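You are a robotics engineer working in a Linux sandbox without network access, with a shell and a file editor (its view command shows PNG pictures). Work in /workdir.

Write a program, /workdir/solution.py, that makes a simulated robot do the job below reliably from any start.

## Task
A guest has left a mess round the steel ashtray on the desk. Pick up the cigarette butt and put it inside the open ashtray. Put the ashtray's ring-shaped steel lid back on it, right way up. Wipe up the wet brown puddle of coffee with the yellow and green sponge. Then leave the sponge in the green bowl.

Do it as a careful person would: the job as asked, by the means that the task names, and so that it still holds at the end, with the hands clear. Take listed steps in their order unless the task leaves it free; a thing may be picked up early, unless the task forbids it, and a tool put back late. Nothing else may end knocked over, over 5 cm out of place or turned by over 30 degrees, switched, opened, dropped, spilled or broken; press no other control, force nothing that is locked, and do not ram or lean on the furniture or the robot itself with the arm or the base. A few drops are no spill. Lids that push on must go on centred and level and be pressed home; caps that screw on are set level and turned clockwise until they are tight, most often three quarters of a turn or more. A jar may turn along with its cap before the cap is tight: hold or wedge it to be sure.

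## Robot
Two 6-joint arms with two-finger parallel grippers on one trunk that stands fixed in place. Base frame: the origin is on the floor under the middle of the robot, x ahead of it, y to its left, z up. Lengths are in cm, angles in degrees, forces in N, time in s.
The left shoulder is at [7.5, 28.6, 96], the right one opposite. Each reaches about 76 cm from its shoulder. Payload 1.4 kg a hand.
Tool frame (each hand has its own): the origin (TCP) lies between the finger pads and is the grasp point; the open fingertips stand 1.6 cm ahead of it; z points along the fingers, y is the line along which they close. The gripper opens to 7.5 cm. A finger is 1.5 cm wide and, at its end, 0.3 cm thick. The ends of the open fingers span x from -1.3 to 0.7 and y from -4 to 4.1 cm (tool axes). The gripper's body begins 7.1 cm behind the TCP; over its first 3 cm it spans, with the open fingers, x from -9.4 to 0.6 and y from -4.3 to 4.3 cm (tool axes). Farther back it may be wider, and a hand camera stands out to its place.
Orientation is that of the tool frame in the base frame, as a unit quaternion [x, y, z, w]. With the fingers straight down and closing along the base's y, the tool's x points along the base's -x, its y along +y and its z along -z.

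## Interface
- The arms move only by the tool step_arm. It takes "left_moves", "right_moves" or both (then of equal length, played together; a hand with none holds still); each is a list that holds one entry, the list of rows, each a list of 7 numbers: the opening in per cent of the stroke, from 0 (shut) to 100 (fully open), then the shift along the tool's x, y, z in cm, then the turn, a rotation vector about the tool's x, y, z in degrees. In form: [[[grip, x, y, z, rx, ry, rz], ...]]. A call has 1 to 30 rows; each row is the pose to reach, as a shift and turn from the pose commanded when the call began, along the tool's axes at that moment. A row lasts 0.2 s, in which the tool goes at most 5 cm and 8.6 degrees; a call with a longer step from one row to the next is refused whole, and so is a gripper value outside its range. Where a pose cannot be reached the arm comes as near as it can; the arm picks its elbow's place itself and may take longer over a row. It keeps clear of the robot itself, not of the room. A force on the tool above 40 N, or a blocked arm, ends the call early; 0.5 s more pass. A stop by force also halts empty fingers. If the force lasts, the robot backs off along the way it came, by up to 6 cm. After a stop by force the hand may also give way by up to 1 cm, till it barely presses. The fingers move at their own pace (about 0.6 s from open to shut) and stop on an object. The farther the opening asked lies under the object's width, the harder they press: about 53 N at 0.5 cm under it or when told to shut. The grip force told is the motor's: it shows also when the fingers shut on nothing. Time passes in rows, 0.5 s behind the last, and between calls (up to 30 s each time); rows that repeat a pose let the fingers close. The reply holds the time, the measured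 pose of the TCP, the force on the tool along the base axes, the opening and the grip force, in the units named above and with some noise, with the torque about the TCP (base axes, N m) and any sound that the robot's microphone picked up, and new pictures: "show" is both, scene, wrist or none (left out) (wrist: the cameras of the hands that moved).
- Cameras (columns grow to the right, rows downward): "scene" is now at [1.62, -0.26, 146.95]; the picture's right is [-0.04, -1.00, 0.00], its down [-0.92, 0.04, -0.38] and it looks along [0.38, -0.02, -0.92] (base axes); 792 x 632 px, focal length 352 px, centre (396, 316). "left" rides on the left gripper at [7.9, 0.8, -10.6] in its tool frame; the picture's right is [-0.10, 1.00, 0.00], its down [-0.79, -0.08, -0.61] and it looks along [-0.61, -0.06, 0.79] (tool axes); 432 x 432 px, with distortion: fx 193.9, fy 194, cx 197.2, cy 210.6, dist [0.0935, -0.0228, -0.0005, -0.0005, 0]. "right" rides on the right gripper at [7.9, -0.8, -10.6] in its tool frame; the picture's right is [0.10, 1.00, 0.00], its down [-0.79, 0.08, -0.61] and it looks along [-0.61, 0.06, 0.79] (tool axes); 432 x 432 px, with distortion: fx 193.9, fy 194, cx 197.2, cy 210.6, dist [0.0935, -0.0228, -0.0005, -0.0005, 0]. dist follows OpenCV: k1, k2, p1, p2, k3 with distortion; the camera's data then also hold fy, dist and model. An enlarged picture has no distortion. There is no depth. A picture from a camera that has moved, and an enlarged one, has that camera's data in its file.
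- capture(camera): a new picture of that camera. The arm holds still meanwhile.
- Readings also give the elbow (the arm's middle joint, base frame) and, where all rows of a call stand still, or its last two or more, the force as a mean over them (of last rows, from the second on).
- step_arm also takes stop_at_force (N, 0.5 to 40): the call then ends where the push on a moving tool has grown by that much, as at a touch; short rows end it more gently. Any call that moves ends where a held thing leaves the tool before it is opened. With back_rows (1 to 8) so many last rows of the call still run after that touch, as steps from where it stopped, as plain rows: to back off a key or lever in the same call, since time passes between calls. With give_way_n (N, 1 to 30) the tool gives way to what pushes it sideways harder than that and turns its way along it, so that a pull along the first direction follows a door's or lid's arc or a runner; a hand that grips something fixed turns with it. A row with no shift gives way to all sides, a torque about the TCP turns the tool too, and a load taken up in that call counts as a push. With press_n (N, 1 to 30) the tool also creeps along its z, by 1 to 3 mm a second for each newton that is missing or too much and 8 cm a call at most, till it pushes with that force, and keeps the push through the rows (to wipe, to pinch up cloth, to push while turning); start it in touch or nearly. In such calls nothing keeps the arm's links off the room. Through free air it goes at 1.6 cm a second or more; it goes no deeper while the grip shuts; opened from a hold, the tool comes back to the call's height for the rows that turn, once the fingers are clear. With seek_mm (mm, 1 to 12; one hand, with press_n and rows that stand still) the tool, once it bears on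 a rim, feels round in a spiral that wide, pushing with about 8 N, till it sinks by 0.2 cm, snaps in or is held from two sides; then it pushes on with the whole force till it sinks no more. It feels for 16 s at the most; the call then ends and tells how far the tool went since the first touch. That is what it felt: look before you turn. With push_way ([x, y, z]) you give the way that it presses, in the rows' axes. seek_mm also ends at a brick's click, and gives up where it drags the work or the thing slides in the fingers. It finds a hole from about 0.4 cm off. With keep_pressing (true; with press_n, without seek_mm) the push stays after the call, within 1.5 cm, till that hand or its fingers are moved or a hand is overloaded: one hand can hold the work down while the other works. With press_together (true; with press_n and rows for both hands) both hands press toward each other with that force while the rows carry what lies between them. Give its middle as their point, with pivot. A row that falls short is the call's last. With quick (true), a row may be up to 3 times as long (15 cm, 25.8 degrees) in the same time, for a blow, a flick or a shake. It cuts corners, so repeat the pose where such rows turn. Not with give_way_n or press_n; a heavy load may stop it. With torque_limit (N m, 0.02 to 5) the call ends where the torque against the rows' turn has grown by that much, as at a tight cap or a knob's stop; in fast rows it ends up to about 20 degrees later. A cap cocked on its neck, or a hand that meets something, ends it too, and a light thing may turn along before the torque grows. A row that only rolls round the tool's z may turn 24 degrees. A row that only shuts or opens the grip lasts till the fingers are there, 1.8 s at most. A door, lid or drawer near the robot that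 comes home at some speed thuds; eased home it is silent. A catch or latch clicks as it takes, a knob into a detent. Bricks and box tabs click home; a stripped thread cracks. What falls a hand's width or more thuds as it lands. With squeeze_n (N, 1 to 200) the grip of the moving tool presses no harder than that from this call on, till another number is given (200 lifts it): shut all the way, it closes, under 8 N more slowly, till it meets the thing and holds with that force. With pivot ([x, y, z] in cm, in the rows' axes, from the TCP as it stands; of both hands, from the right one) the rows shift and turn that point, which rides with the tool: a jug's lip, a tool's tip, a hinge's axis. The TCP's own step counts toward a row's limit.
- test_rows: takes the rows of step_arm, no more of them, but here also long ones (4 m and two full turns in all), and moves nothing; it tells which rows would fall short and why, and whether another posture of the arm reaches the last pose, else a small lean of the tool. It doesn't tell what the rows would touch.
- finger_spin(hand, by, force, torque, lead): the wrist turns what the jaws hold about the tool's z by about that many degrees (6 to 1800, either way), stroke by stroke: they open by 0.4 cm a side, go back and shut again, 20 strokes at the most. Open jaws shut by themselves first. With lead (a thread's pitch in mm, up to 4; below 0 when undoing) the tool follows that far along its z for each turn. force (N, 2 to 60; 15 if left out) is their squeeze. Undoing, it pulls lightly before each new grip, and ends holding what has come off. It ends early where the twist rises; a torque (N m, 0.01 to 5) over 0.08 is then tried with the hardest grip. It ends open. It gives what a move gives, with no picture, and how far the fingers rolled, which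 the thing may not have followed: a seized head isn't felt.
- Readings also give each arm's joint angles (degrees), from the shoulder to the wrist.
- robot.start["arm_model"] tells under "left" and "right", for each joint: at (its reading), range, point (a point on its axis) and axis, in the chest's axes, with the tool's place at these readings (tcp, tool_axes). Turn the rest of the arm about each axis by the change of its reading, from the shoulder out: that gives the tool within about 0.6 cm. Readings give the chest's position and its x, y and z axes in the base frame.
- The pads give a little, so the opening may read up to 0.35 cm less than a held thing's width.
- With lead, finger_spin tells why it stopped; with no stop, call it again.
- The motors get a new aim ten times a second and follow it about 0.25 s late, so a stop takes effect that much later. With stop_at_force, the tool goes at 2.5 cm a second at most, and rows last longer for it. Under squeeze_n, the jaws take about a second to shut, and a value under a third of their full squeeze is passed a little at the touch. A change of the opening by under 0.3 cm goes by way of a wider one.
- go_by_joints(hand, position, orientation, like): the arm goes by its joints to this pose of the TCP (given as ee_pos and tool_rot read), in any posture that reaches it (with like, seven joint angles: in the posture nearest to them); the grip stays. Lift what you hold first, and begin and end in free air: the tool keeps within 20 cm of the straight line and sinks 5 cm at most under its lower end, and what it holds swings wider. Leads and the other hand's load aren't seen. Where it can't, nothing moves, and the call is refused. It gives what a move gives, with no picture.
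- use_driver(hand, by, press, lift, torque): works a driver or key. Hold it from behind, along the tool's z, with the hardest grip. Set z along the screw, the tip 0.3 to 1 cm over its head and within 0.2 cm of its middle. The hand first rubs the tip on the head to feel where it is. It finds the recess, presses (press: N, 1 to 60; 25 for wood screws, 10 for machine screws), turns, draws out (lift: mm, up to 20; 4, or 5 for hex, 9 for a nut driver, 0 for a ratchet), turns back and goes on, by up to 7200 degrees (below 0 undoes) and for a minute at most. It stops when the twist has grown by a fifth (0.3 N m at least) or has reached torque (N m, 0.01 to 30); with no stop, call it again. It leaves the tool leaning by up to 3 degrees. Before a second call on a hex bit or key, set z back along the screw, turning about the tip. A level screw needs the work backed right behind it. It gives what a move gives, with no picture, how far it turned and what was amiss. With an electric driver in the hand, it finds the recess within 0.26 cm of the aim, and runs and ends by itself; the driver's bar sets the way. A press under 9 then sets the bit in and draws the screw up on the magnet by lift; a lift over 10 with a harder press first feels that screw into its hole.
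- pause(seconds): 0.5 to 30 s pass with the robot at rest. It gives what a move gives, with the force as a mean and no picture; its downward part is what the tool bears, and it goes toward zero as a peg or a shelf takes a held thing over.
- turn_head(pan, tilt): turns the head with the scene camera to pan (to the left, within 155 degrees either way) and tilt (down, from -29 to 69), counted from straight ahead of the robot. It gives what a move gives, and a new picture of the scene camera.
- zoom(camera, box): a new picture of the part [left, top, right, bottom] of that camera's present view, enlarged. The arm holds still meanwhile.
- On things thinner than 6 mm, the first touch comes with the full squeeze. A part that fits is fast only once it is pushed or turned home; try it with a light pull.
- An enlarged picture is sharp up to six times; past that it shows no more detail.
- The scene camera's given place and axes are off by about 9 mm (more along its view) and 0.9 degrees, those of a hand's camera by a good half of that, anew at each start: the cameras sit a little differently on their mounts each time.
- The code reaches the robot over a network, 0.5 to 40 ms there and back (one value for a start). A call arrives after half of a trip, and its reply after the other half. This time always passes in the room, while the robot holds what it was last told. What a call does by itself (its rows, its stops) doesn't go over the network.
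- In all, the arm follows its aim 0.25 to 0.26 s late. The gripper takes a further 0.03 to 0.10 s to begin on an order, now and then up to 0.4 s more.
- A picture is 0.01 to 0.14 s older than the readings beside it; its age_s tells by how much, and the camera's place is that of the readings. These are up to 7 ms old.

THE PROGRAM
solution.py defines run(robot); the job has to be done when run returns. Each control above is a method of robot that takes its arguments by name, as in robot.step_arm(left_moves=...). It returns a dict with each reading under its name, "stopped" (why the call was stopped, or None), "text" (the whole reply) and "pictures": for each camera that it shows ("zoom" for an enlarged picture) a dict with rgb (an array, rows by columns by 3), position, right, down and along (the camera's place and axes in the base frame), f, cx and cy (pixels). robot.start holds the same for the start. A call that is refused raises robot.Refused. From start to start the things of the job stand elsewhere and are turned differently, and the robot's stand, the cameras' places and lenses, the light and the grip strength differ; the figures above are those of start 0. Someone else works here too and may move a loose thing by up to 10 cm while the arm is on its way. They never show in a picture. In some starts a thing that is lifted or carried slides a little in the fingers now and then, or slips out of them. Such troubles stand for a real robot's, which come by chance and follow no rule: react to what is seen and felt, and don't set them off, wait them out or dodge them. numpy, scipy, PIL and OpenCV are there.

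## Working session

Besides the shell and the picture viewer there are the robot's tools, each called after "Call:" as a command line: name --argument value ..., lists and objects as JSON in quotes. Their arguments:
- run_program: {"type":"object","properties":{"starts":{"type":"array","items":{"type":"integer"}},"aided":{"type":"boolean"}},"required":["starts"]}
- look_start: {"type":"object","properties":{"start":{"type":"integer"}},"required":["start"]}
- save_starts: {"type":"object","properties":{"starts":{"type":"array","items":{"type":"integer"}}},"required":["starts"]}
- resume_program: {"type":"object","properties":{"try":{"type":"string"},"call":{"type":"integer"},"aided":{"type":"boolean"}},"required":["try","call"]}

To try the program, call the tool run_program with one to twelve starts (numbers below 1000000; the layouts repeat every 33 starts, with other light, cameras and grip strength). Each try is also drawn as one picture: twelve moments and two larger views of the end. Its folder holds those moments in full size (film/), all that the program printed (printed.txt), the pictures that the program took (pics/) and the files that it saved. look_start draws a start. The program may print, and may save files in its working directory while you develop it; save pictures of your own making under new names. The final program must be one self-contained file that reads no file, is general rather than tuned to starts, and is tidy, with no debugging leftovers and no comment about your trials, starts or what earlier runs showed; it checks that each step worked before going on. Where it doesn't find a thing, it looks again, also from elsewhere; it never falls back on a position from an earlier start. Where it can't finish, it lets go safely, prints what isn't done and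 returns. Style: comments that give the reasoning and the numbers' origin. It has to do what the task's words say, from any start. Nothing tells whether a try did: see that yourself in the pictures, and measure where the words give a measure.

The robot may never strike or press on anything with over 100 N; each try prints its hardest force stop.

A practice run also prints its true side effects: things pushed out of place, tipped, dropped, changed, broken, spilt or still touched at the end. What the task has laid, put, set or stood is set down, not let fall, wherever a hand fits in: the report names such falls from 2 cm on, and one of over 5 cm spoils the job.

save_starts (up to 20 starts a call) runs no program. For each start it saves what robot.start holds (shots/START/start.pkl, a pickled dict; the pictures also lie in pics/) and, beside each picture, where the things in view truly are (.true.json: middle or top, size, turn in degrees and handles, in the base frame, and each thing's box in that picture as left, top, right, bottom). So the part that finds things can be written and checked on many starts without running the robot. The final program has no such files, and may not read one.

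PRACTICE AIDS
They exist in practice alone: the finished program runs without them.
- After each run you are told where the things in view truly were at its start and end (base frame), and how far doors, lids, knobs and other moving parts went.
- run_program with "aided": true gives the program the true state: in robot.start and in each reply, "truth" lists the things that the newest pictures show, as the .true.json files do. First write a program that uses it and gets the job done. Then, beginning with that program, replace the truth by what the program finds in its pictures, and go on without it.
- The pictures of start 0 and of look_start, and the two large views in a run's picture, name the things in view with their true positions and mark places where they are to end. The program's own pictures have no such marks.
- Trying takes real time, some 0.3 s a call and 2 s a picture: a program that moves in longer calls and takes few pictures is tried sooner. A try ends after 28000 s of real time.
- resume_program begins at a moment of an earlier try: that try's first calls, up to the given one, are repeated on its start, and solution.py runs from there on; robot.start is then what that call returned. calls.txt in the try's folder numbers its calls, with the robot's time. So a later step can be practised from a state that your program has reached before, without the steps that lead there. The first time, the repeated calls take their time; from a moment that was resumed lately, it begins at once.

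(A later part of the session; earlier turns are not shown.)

Call:
run_program --starts '[66,67,68,69,70,71]' --aided true

```text
start 66: the program ran to its end; ended at 446 s after 279 calls; force stops 0; side effects: sponge was laid on the spill, not wiped over it; picture: runs/023_start66/film.png
truly, at the start (base frame, cm): cigarette butt middle [47.0, -25.9, 75.4], turned 108.0 degrees; corner ashtray middle [53.6, -15.8, 76.7], turned 149.0 degrees; corner ashtray lid middle [37.9, -5.3, 75.7], turned 171.0 degrees; sponge middle [37.5, 20.9, 76.6]; slop bowl middle [53.7, 19.2, 78.5], turned 179.0 degrees; yellow flask middle [3.7, -55.7, 82.8], turned -180.0 degrees; middle desk drawer middle [48.0, 3.5, 63.8], slid to 0.0 (shut 0.0, open 29.0); right desk drawer middle [48.4, -36.2, 64.1], slid to 0.0 (shut 0.0, open 29.0)
truly, at the end (base frame, cm): cigarette butt middle [47.0, -25.9, 75.4], turned 108.0 degrees; corner ashtray middle [53.6, -15.8, 76.7], turned 150.0 degrees; corner ashtray lid middle [53.4, -15.9, 78.3], turned 83.0 degrees; sponge middle [37.5, 20.9, 76.6]; slop bowl middle [53.7, 19.2, 78.5], turned 179.0 degrees; yellow flask middle [3.7, -55.7, 82.8], turned -180.0 degrees; right desk drawer middle [48.4, -36.2, 64.1], slid to 0.0 (shut 0.0, open 29.0); crumpled tissue middle [1.4, -63.4, 73.9], its own corners [[-0.3, -59.6, 76.3], [3.9, -59.4, 73.8], [4.9, -65.7, 75.7], [1.1, -66.8, 77.2]], 55% lying open; talc bottle middle [-2.4, -65.9, 78.3], turned -130.0 degrees
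truly, parts that move: middle desk drawer slides from 0 (shut) to 290 (open) mm: 0 at the start, 0 to 0 on the way, 0 at the end; right desk drawer slides from 0 (shut) to 290 (open) mm: 0 at the start, 0 to 0 on the way, 0 at the end; socket switch turns from -7 (shut) to 7 (open) degrees: -7 at the start, -7 to -7 on the way, -7 at the end; left desk drawer slides from 0 (shut) to 290 (open) mm: 0 at the start, 0 to 0 on the way, 0 at the end; kettle switch turns from 0 (shut) to 14 (open) degrees: 0 at the start, 0 to 0 on the way, 0 at the end
True
True

start 67: the program ran to its end; ended at 882 s after 684 calls; force stops 0; side effects: sponge was laid on the spill, not wiped over it; picture: runs/023_start67/film.png
truly, at the start (base frame, cm): cigarette butt middle [35.5, -19.9, 75.4], turned -174.0 degrees; corner ashtray middle [48.1, -20.4, 76.7], turned 90.0 degrees; corner ashtray lid middle [35.0, -6.3, 75.7], turned -25.0 degrees; sponge middle [33.8, 12.6, 76.6]; slop bowl middle [60.9, 18.7, 78.7], turned -25.0 degrees; middle desk drawer middle [48.0, -1.5, 63.8], slid to 0.0 (shut 0.0, open 29.0)
truly, at the end (base frame, cm): cigarette butt middle [35.5, -19.9, 75.4], turned -174.0 degrees; corner ashtray middle [48.1, -20.4, 76.7], turned 90.0 degrees; corner ashtray lid middle [55.0, 14.8, 79.6], turned -34.0 degrees; sponge middle [33.8, 12.6, 76.6]; slop bowl middle [60.9, 18.7, 78.7], turned -25.0 degrees; yellow flask middle [3.7, -60.7, 82.8], turned 180.0 degrees; right desk drawer middle [48.4, -41.2, 64.1], slid to 0.0 (shut 0.0, open 29.0)
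truly, parts that move: middle desk drawer slides from 0 (shut) to 290 (open) mm: 0 at the start, 0 to 0 on the way, 0 at the end; right desk drawer slides from 0 (shut) to 290 (open) mm: 0 at the start, 0 to 0 on the way, 0 at the end; left desk drawer slides from 0 (shut) to 290 (open) mm: 0 at the start, 0 to 0 on the way, 0 at the end; kettle switch turns from 0 (shut) to 14 (open) degrees: 0 at the start, 0 to 0 on the way, 0 at the end; socket switch turns from -7 (shut) to 7 (open) degrees: -7 at the start, -7 to -7 on the way, -7 at the end; surface cleaner bottle trigger turns from 0 (shut) to 20 (open) degrees: -0 at the start, -0 to -0 on the way, -0 at the end
True
False

start 68: the program ran to its end; ended at 340 s after 222 calls; force stops 0; side effects: sponge was laid on the spill, not wiped over it; picture: runs/023_start68/film.png
truly, at the start (base frame, cm): cigarette butt middle [47.2, -13.3, 75.4], turned 76.0 degrees; corner ashtray middle [53.3, -23.8, 76.7], turned 17.0 degrees; corner ashtray lid middle [34.2, -6.2, 75.7], turned 143.0 degrees; sponge middle [33.1, 11.8, 76.6]; slop bowl middle [53.5, 18.0, 78.5], turned 111.0 degrees; middle desk drawer middle [48.0, -1.5, 63.8], slid to 0.0 (shut 0.0, open 29.0)
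truly, at the end (base frame, cm): cigarette butt middle [48.2, -13.7, 75.4], turned 59.0 degrees; corner ashtray middle [46.6, -25.5, 76.7], turned 9.0 degrees; corner ashtray lid middle [46.6, -25.5, 78.3], turned 110.0 degrees; sponge middle [33.1, 11.8, 76.6]; slop bowl middle [53.5, 18.0, 78.5], turned 111.0 degrees; yellow flask middle [3.7, -60.7, 82.8], turned 180.0 degrees; right desk drawer middle [48.4, -41.2, 64.1], slid to 0.0 (shut 0.0, open 29.0)
truly, parts that move: middle desk drawer slides from 0 (shut) to 290 (open) mm: 0 at the start, 0 to 0 on the way, 0 at the end; right desk drawer slides from 0 (shut) to 290 (open) mm: 0 at the start, 0 to 0 on the way, 0 at the end; left desk drawer slides from 0 (shut) to 290 (open) mm: 0 at the start, 0 to 0 on the way, 0 at the end; kettle switch turns from 0 (shut) to 14 (open) degrees: 0 at the start, 0 to 0 on the way, 0 at the end
True
True

start 69: the program ran to its end; ended at 514 s after 354 calls; force stops 0; side effects: sponge was laid on the spill, not wiped over it; picture: runs/023_start69/film.png
truly, at the start (base frame, cm): cigarette butt middle [49.0, -21.8, 75.4], turned -25.0 degrees; corner ashtray middle [66.5, -21.1, 76.7], turned 169.0 degrees; corner ashtray lid middle [41.5, -13.0, 75.7], turned -178.0 degrees; sponge middle [39.2, 14.7, 76.6]; slop bowl middle [51.6, 14.2, 78.5], turned -90.0 degrees; middle desk drawer middle [53.0, -11.5, 63.8], slid to 0.0 (shut 0.0, open 29.0)
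truly, at the end (base frame, cm): cigarette butt middle [49.0, -21.8, 75.4], turned -25.0 degrees; corner ashtray middle [66.4, -21.1, 76.7], turned 169.0 degrees; corner ashtray lid middle [66.5, -21.1, 78.3], turned 179.0 degrees; sponge middle [39.2, 14.7, 76.6]; slop bowl middle [51.6, 14.2, 78.5], turned -90.0 degrees; yellow flask middle [8.7, -70.7, 82.8], turned 180.0 degrees
truly, parts that move: middle desk drawer slides from 0 (shut) to 290 (open) mm: 0 at the start, 0 to 0 on the way, 0 at the end; right desk drawer slides from 0 (shut) to 290 (open) mm: 0 at the start, 0 to 0 on the way, 0 at the end; left desk drawer slides from 0 (shut) to 290 (open) mm: 0 at the start, 0 to 0 on the way, 0 at the end; kettle switch turns from 0 (shut) to 14 (open) degrees: 0 at the start, 0 to 0 on the way, 0 at the end
True
True

start 70: the program ran to its end; ended at 697 s after 422 calls; force stops 0; side effects: ashtray lid was dropped, not set down; sponge was laid on the spill, not wiped over it; picture: runs/023_start70/film.png
truly, at the start (base frame, cm): cigarette butt middle [50.3, -5.5, 75.4], turned 47.0 degrees; corner ashtray middle [59.8, -0.3, 76.7], turned -29.0 degrees; corner ashtray lid middle [37.2, 8.3, 75.7], turned 172.0 degrees; sponge middle [40.2, 34.1, 76.6]; slop bowl middle [58.2, 24.5, 78.5], turned -27.0 degrees; right desk drawer middle [48.4, -31.2, 64.1], slid to 0.0 (shut 0.0, open 29.0); middle desk drawer middle [48.0, 8.5, 63.8], slid to 0.0 (shut 0.0, open 29.0)
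truly, at the end (base frame, cm): cigarette butt middle [50.7, -6.0, 75.4], turned 70.0 degrees; corner ashtray middle [59.8, -0.3, 76.7], turned -29.0 degrees; corner ashtray lid middle [48.4, -5.0, 76.1], turned 176.0 degrees; sponge middle [40.2, 34.1, 76.6]; slop bowl middle [58.2, 24.5, 78.5], turned -27.0 degrees; flask cap middle [3.7, -50.7, 92.6], turned 180.0 degrees; yellow flask middle [3.7, -50.7, 82.8], turned 180.0 degrees; lid middle [-2.4, -60.9, 84.0], turned -130.0 degrees; crumpled tissue middle [1.4, -58.4, 73.9], its own corners [[-0.3, -54.6, 76.3], [3.9, -54.4, 73.8], [4.9, -60.7, 75.7], [1.1, -61.8, 77.2]], 55% lying open; talc bottle middle [-2.4, -60.9, 78.3], turned -130.0 degrees; right desk drawer middle [48.4, -31.2, 64.1], slid to 0.0 (shut 0.0, open 29.0); black case lid middle [-3.8, -65.9, 80.8], turned to -0.0 degrees (shut 0.0, open 120.0)
truly, parts that move: right desk drawer slides from 0 (shut) to 290 (open) mm: 0 at the start, 0 to 0 on the way, 0 at the end; middle desk drawer slides from 0 (shut) to 290 (open) mm: 0 at the start, 0 to 0 on the way, 0 at the end; black case lid turns from 0 (shut) to 120 (open) degrees: -0 at the start, -0 to -0 on the way, -0 at the end; left desk drawer slides from 0 (shut) to 290 (open) mm: 0 at the start, 0 to 0 on the way, 0 at the end; socket switch turns from -7 (shut) to 7 (open) degrees: -7 at the start, -7 to -7 on the way, -7 at the end
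False
False

start 71: the program ran to its end; ended at 533 s after 397 calls; force stops 0; side effects: sponge was laid on the spill, not wiped over it; picture: runs/023_start71/film.png
truly, at the start (base frame, cm): cigarette butt middle [49.9, -18.5, 75.4], turned 62.0 degrees; corner ashtray middle [59.8, -12.3, 76.7], turned -96.0 degrees; corner ashtray lid middle [41.3, -4.0, 75.7], turned -169.0 degrees; sponge middle [40.2, 24.0, 76.6]; slop bowl middle [69.8, 13.4, 78.5], turned 156.0 degrees; flask cap middle [8.7, -60.7, 92.6], turned 180.0 degrees; yellow flask middle [8.7, -60.7, 82.8], turned 180.0 degrees; lid middle [2.6, -70.9, 84.0], turned -130.0 degrees; crumpled tissue middle [6.4, -68.4, 73.9], its own corners [[4.7, -64.6, 76.3], [8.9, -64.4, 73.8], [9.9, -70.7, 75.7], [6.1, -71.8, 77.2]], 55% lying open; talc bottle middle [2.6, -70.9, 78.3], turned -130.0 degrees; black case lid middle [1.2, -75.9, 80.8], turned to -0.0 degrees (shut 0.0, open 120.0)
truly, at the end (base frame, cm): cigarette butt middle [49.9, -18.5, 75.4], turned 62.0 degrees; corner ashtray middle [59.8, -12.3, 76.7], turned -96.0 degrees; corner ashtray lid middle [59.1, 10.1, 75.7], turned -126.0 degrees; sponge middle [40.2, 24.0, 76.6]; slop bowl middle [69.8, 13.4, 78.5], turned 156.0 degrees; yellow flask middle [8.7, -60.7, 82.8], turned 180.0 degrees
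truly, parts that move: black case lid turns from 0 (shut) to 120 (open) degrees: -0 at the start, -0 to -0 on the way, -0 at the end; right desk drawer slides from 0 (shut) to 290 (open) mm: 0 at the start, 0 to 0 on the way, 0 at the end; middle desk drawer slides from 0 (shut) to 290 (open) mm: 0 at the start, 0 to 0 on the way, 0 at the end; socket switch turns from -7 (shut) to 7 (open) degrees: -7 at the start, -7 to -7 on the way, -7 at the end; left desk drawer slides from 0 (shut) to 290 (open) mm: 0 at the start, 0 to 0 on the way, 0 at the end
True
False
```

```bash
cd /workdir/runs; for s in 66 67 70 71; do echo "== $s"; grep 'TROUBLE\|plan\|handover\|take\|PRINT\|Error' 023_start$s/notes.txt | cut -c1-110 | head -48; done
```

```text
== 66
13 plan lid right [0.45 3.5  1.6 ] [ 31.76  33.95 112.67  13.39   0.56  -1.55]
30 take 3.4 [39.81 -7.62 77.02] [-1.62 -1.12  2.56]
31 TROUBLE stopped in row 6 (right hand): the held thing left the tool; the commanded pose is now the measured
41 plan lid right [0.45 3.5  1.6 ] [ 30.38  33.92 112.95  12.32   2.4   -1.66]
53 take 3.35 [40.36 -7.89 77.03] [-1.26 -0.81  3.61]
76 handover [ 1.1   0.35 -3.72]
78 handover [ 0.15 -0.18 -1.95]
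80 handover [-0.13 -0.19 -1.97]
82 handover [ 0.02 -0.1  -0.09]
84 take 3.08 [47.46  0.79 94.86] [-1.86  1.39  0.72]
85 TROUBLE stopped in row 1 (left hand): the held thing left the tool; the commanded pose is now the measured 
97 plan lid right [0.45 3.5  1.6 ] [ 36.27  38.24 105.21  15.14   2.51  -1.27]
111 take 3.33 [40.21 -2.51 77.07] [-1.45 -1.23  3.49]
127 handover [ 0.82  0.34 -3.62]
129 handover [ 0.1  -0.31 -1.92]
132 handover [-0.17  0.11 -1.98]
134 handover [ 0.   -0.08 -0.19]
136 take 3.19 [47.23  0.79 95.05] [-2.54  1.67  1.  ]
168 PRINT True
168 plan lid right [0.45 3.5  1.6 ] [ 29.24  39.49 102.94  15.97   2.06  -1.14]
181 take 3.11 [44.2  -6.74 77.01] [-2.05 -1.08  2.3 ]
201 handover [ 1.42  0.8  -3.75]
203 handover [ 0.05 -0.19 -1.81]
206 handover [-0.2   0.04 -1.82]
209 handover [-0.02  0.03  0.04]
211 take 3.26 [47.45  1.15 94.73] [ 0.53 -0.44 -0.34]
242 plan lid right [0.45 3.5  1.6 ] [29.45 41.38 98.93 20.38  1.08 -1.12]
253 take 3.36 [44.12 -6.78 77.05] [-1.48 -0.96  1.66]
279 PRINT True
== 67
13 plan lid right [0.45 3.5  1.6 ] [ 30.31  30.88 118.13  11.     0.66  -1.81]
23 TROUBLE a thing is no longer where it was seen
33 plan lid right [0.45 3.5  1.6 ] [ 19.6   30.57 117.98  15.2    0.54  -2.02]
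45 take 3.29 [ 38.22 -16.46  76.28] [-0.38 -0.39  3.04]
67 handover [-1.68 -2.49 -3.87]
69 handover [-0.02  0.1  -1.55]
71 handover [-0.16  0.18 -1.99]
73 handover [ 0.12 -0.   -0.12]
75 take 3.16 [44.46  1.12 98.7 ] [-2.29  0.97  1.45]
127 PRINT True
127 plan lid right [0.45 3.5  1.6 ] [ 38.43  63.11  64.7   12.81  11.22 -12.93]
143 take 3.09 [52.25 11.29 75.89] [-3.22 -2.05  2.57]
163 handover [-4.63 -1.24 -3.54]
165 handover [-0.73  0.49 -1.9 ]
168 handover [ 0.09 -0.15 -2.09]
170 handover [ 0.04  0.16 -0.44]
173 take 3.42 [43.6   1.68 98.76] [ 1.18  0.15 -0.28]
221 plan lid right [0.45 3.5  1.6 ] [40.58 60.86 70.11  7.25  0.14  0.36]
236 take 3.48 [51.2  10.88 75.92] [-2.44 -2.27  2.25]
239 TROUBLE stopped in row 9 (right hand): the held thing left the tool; the commanded pose is now the measure
266 plan lid left [ 0.45 -3.5   1.6 ] [-21.31  52.51  85.06  24.78  44.3  -65.51]
269 TROUBLE a thing is no longer where it was seen
296 plan lid left [ 0.45 -3.5   1.6 ] [-21.31  51.24  87.59  23.65  44.34 -65.7 ]
299 TROUBLE a thing is no longer where it was seen
345 TROUBLE a thing was not found
368 plan lid left [ 0.45 -3.5   1.6 ] [-21.18  51.72  86.64  24.08  44.33 -65.62]
371 TROUBLE a thing is no longer where it was seen
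400 plan lid left [ 0.45 -3.5   1.6 ] [-21.08  51.75  86.57  24.11  44.33 -65.62]
403 TROUBLE a thing is no longer where it was seen
447 TROUBLE a thing was not found
470 plan lid left [ 0.45 -3.5   1.6 ] [-21.42  51.37  87.32  23.77  44.34 -65.67]
473 TROUBLE a thing is no longer where it was seen
503 plan lid left [0.45 3.5  1.6 ] [-24.34  78.33  37.28  18.89 -13.32  12.76]
508 TROUBLE a thing is no longer where it was seen
535 plan lid left [ 0.45 -3.5   1.6 ] [-21.25  51.68  86.71  24.05  44.33 -65.63]
538 TROUBLE a thing is no longer where it was seen
565 plan lid left [ 0.45 -3.5   1.6 ] [-21.17  51.81  86.45  24.16  44.32 -65.61]
568 TROUBLE a thing is no longer where it was seen
592 plan lid left [ 0.45 -3.5   1.6 ] [-21.07  51.72  86.62  24.08  44.33 -65.62]
595 TROUBLE a thing is no longer where it was seen
622 plan lid left [ 0.45 -3.5   1.6 ] [-21.07  51.62  86.84  23.99  44.33 -65.64]
625 TROUBLE a thing is no longer where it was seen
652 plan lid left [ 0.45 -3.5   1.6 ] [-21.4   51.34  87.39  23.74  44.34 -65.68]
655 TROUBLE a thing is no longer where it was seen
684 PRINT False
== 70
13 plan lid left [ 0.45 -3.5   1.6 ] [-27.11  26.61 141.81 -32.4   -1.5    1.55]
25 TROUBLE a thing seems to have been moved
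35 plan lid left [ 0.45 -3.5   1.6 ] [-23.78  33.47 127.54 -25.    -0.88   0.91]
37 TROUBLE a thing seems to have been moved
47 plan lid left [ 0.45 -3.5   1.6 ] [-23.79  33.48 127.53 -25.    -0.88   0.91]
58 take 3.42 [44.02 10.61 78.14] [-0.61  0.11  2.17]
84 handover [-0.03  1.15 -4.89]
86 handover [ 0.    0.02 -1.1 ]
88 handover [-0.14 -0.19 -1.97]
90 handover [ 0.03 -0.1  -0.15]
92 take 3.09 [46.38 -0.38 95.09] [-2.28 -1.64  0.59]
93 TROUBLE stopped in row 2 (right hand): the held thing left the tool; the commanded pose is now the measured
97 TROUBLE the held thing slipped out
110 plan lid left [ 0.45 -3.5   1.6 ] [-33.88  49.86  92.88  -5.51  -2.02  -0.7 ]
112 TROUBLE a thing seems to have been moved
122 plan lid left [ 0.45 -3.5   1.6 ] [-33.9   49.86  92.88  -5.51  -2.02  -0.7 ]
124 TROUBLE a thing seems to have been moved
134 plan lid left [ 0.45 -3.5   1.6 ] [-33.89  49.84  92.91  -5.53  -2.02  -0.7 ]
136 TROUBLE a thing seems to have been moved
146 plan lid left [ 0.45 -3.5   1.6 ] [-33.89  49.86  92.88  -5.51  -2.02  -0.7 ]
148 TROUBLE a thing seems to have been moved
158 plan lid left [ 0.45 -3.5   1.6 ] [-33.88  49.84  92.91  -5.53  -2.02  -0.7 ]
160 TROUBLE a thing seems to have been moved
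170 plan lid left [ 0.45 -3.5   1.6 ] [-33.9   49.87  92.85  -5.5   -2.02  -0.7 ]
172 TROUBLE a thing seems to have been moved
182 plan lid left [ 0.45 -3.5   1.6 ] [-33.92  49.87  92.84  -5.49  -2.02  -0.7 ]
184 TROUBLE a thing seems to have been moved
194 plan lid left [ 0.45 -3.5   1.6 ] [-33.89  49.88  92.84  -5.49  -2.02  -0.7 ]
196 TROUBLE a thing seems to have been moved
206 plan lid left [ 0.45 -3.5   1.6 ] [-33.89  49.84  92.9   -5.53  -2.02  -0.7 ]
208 TROUBLE a thing seems to have been moved
218 plan lid left [ 0.45 -3.5   1.6 ] [-33.89  49.85  92.89  -5.52  -2.02  -0.7 ]
220 TROUBLE a thing seems to have been moved
230 plan lid left [ 0.45 -3.5   1.6 ] [-33.88  49.85  92.9   -5.52  -2.02  -0.7 ]
232 TROUBLE a thing seems to have been moved
242 PRINT False
242 plan lid left [ 0.45 -3.5   1.6 ] [-33.9   49.86  92.87  -5.51  -2.02  -0.7 ]
244 TROUBLE a thing seems to have been moved
254 plan lid left [ 0.45 -3.5   1.6 ] [-33.91  49.87  92.86  -5.5   -2.02  -0.7 ]
256 TROUBLE a thing seems to have been moved
266 plan lid left [ 0.45 -3.5   1.6 ] [-33.9   49.85  92.89  -5.52  -2.02  -0.7 ]
268 TROUBLE a thing seems to have been moved
278 plan lid left [ 0.45 -3.5   1.6 ] [-33.89  49.84  92.9   -5.53  -2.02  -0.7 ]
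280 TROUBLE a thing seems to have been moved
290 plan lid left [ 0.45 -3.5   1.6 ] [-33.89  49.86  92.86  -5.5   -2.02  -0.7 ]
292 TROUBLE a thing seems to have been moved
302 plan lid left [ 0.45 -3.5   1.6 ] [-33.91  49.87  92.86  -5.5   -2.02  -0.7 ]
304 TROUBLE a thing seems to have been moved
== 71
13 plan lid right [0.45 3.5  1.6 ] [ 32.55  35.31 114.76  -2.06   0.63  -1.01]
31 take 3.34 [43.27 -7.23 76.17] [-1.61 -0.6   4.07]
52 handover [ 1.97  0.47 -4.97]
54 handover [ 0.12 -0.1  -1.89]
56 handover [-0.16  0.   -2.08]
58 handover [-0.08  0.1   0.02]
60 take 3.12 [47.38 -0.49 95.49] [ 0.95  0.35 -0.41]
64 TROUBLE stopped in row 16 (left hand): the held thing left the tool; the commanded pose is now the measured
78 plan lid right [0.45 3.5  1.6 ] [33.59 57.45 72.25 17.61  0.74  0.19]
93 take 3.17 [53.81  0.56 76.25] [-2.72 -1.79  1.88]
97 TROUBLE stopped in row 6 (right hand): the held thing left the tool; the commanded pose is now the measured
112 PRINT True
112 plan lid right [0.45 3.5  1.6 ] [ 42.66  50.48  83.5   34.13 -31.57  64.68]
124 take 3.1 [45.31 -3.23 76.38] [0.58 1.51 3.89]
125 TROUBLE stopped in row 6 (right hand): the held thing left the tool; the commanded pose is now the measure
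140 plan lid right [0.45 3.5  1.6 ] [ 42.73  50.33  83.68  33.31 -30.56  64.55]
155 take 3.13 [45.53 -2.67 76.41] [1.24 1.3  1.76]
156 TROUBLE stopped in row 6 (right hand): the held thing left the tool; the commanded pose is now the measure
169 plan lid right [0.45 3.5  1.6 ] [ 44.49  58.05  68.43  52.57 -33.81  83.99]
182 take 3.19 [45.13 -2.07 76.52] [-1.24 -0.5   3.38]
183 TROUBLE stopped in row 6 (right hand): the held thing left the tool; the commanded pose is now the measure
198 plan lid right [0.45 3.5  1.6 ] [ 44.32  58.17  68.09  51.54 -33.26  83.74]
213 take 3.14 [45.71 -1.34 76.55] [-0.98 -0.88  3.42]
214 TROUBLE stopped in row 6 (right hand): the held thing left the tool; the commanded pose is now the measure
229 plan lid right [ 0.45 -3.5   1.6 ] [ 39.37  47.94  91.08   9.01  11.07 -13.63]
242 take 3.08 [45.17  3.37 76.31] [-0.35 -0.43  2.36]
246 TROUBLE stopped in row 22 (right hand): the held thing left the tool; the commanded pose is now the measur
261 plan lid right [0.45 3.5  1.6 ] [ -3.07  32.18 121.1   -6.01   1.66  -1.08]
274 take 3.19 [ 48.42 -32.76  76.09] [-1.02 -0.03  1.9 ]
278 TROUBLE stopped in row 10 (right hand): the held thing left the tool; the commanded pose is now the measur
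293 plan lid right [0.45 3.5  1.6 ] [-12.2   31.81 121.54  -5.68   0.86  -1.27]
305 take 3.22 [ 47.51 -39.47  76.12] [-0.7  -0.04  2.44]
326 handover [-1.24  1.97 -3.6 ]
328 handover [ 0.18  0.52 -1.62]
332 handover [ 0.03 -0.26 -1.93]
334 handover [-0.15  0.39 -0.09]
336 take 3.43 [46.28  0.98 95.73] [ 1.61 -0.26 -0.59]
340 TROUBLE stopped in row 15 (left hand): the held thing left the tool; the commanded pose is now the measure
349 TROUBLE out of reach
355 TROUBLE out of reach
361 TROUBLE out of reach
367 TROUBLE out of reach
373 TROUBLE out of reach
379 TROUBLE out of reach
385 TROUBLE out of reach
391 TROUBLE out of reach
397 PRINT False
```

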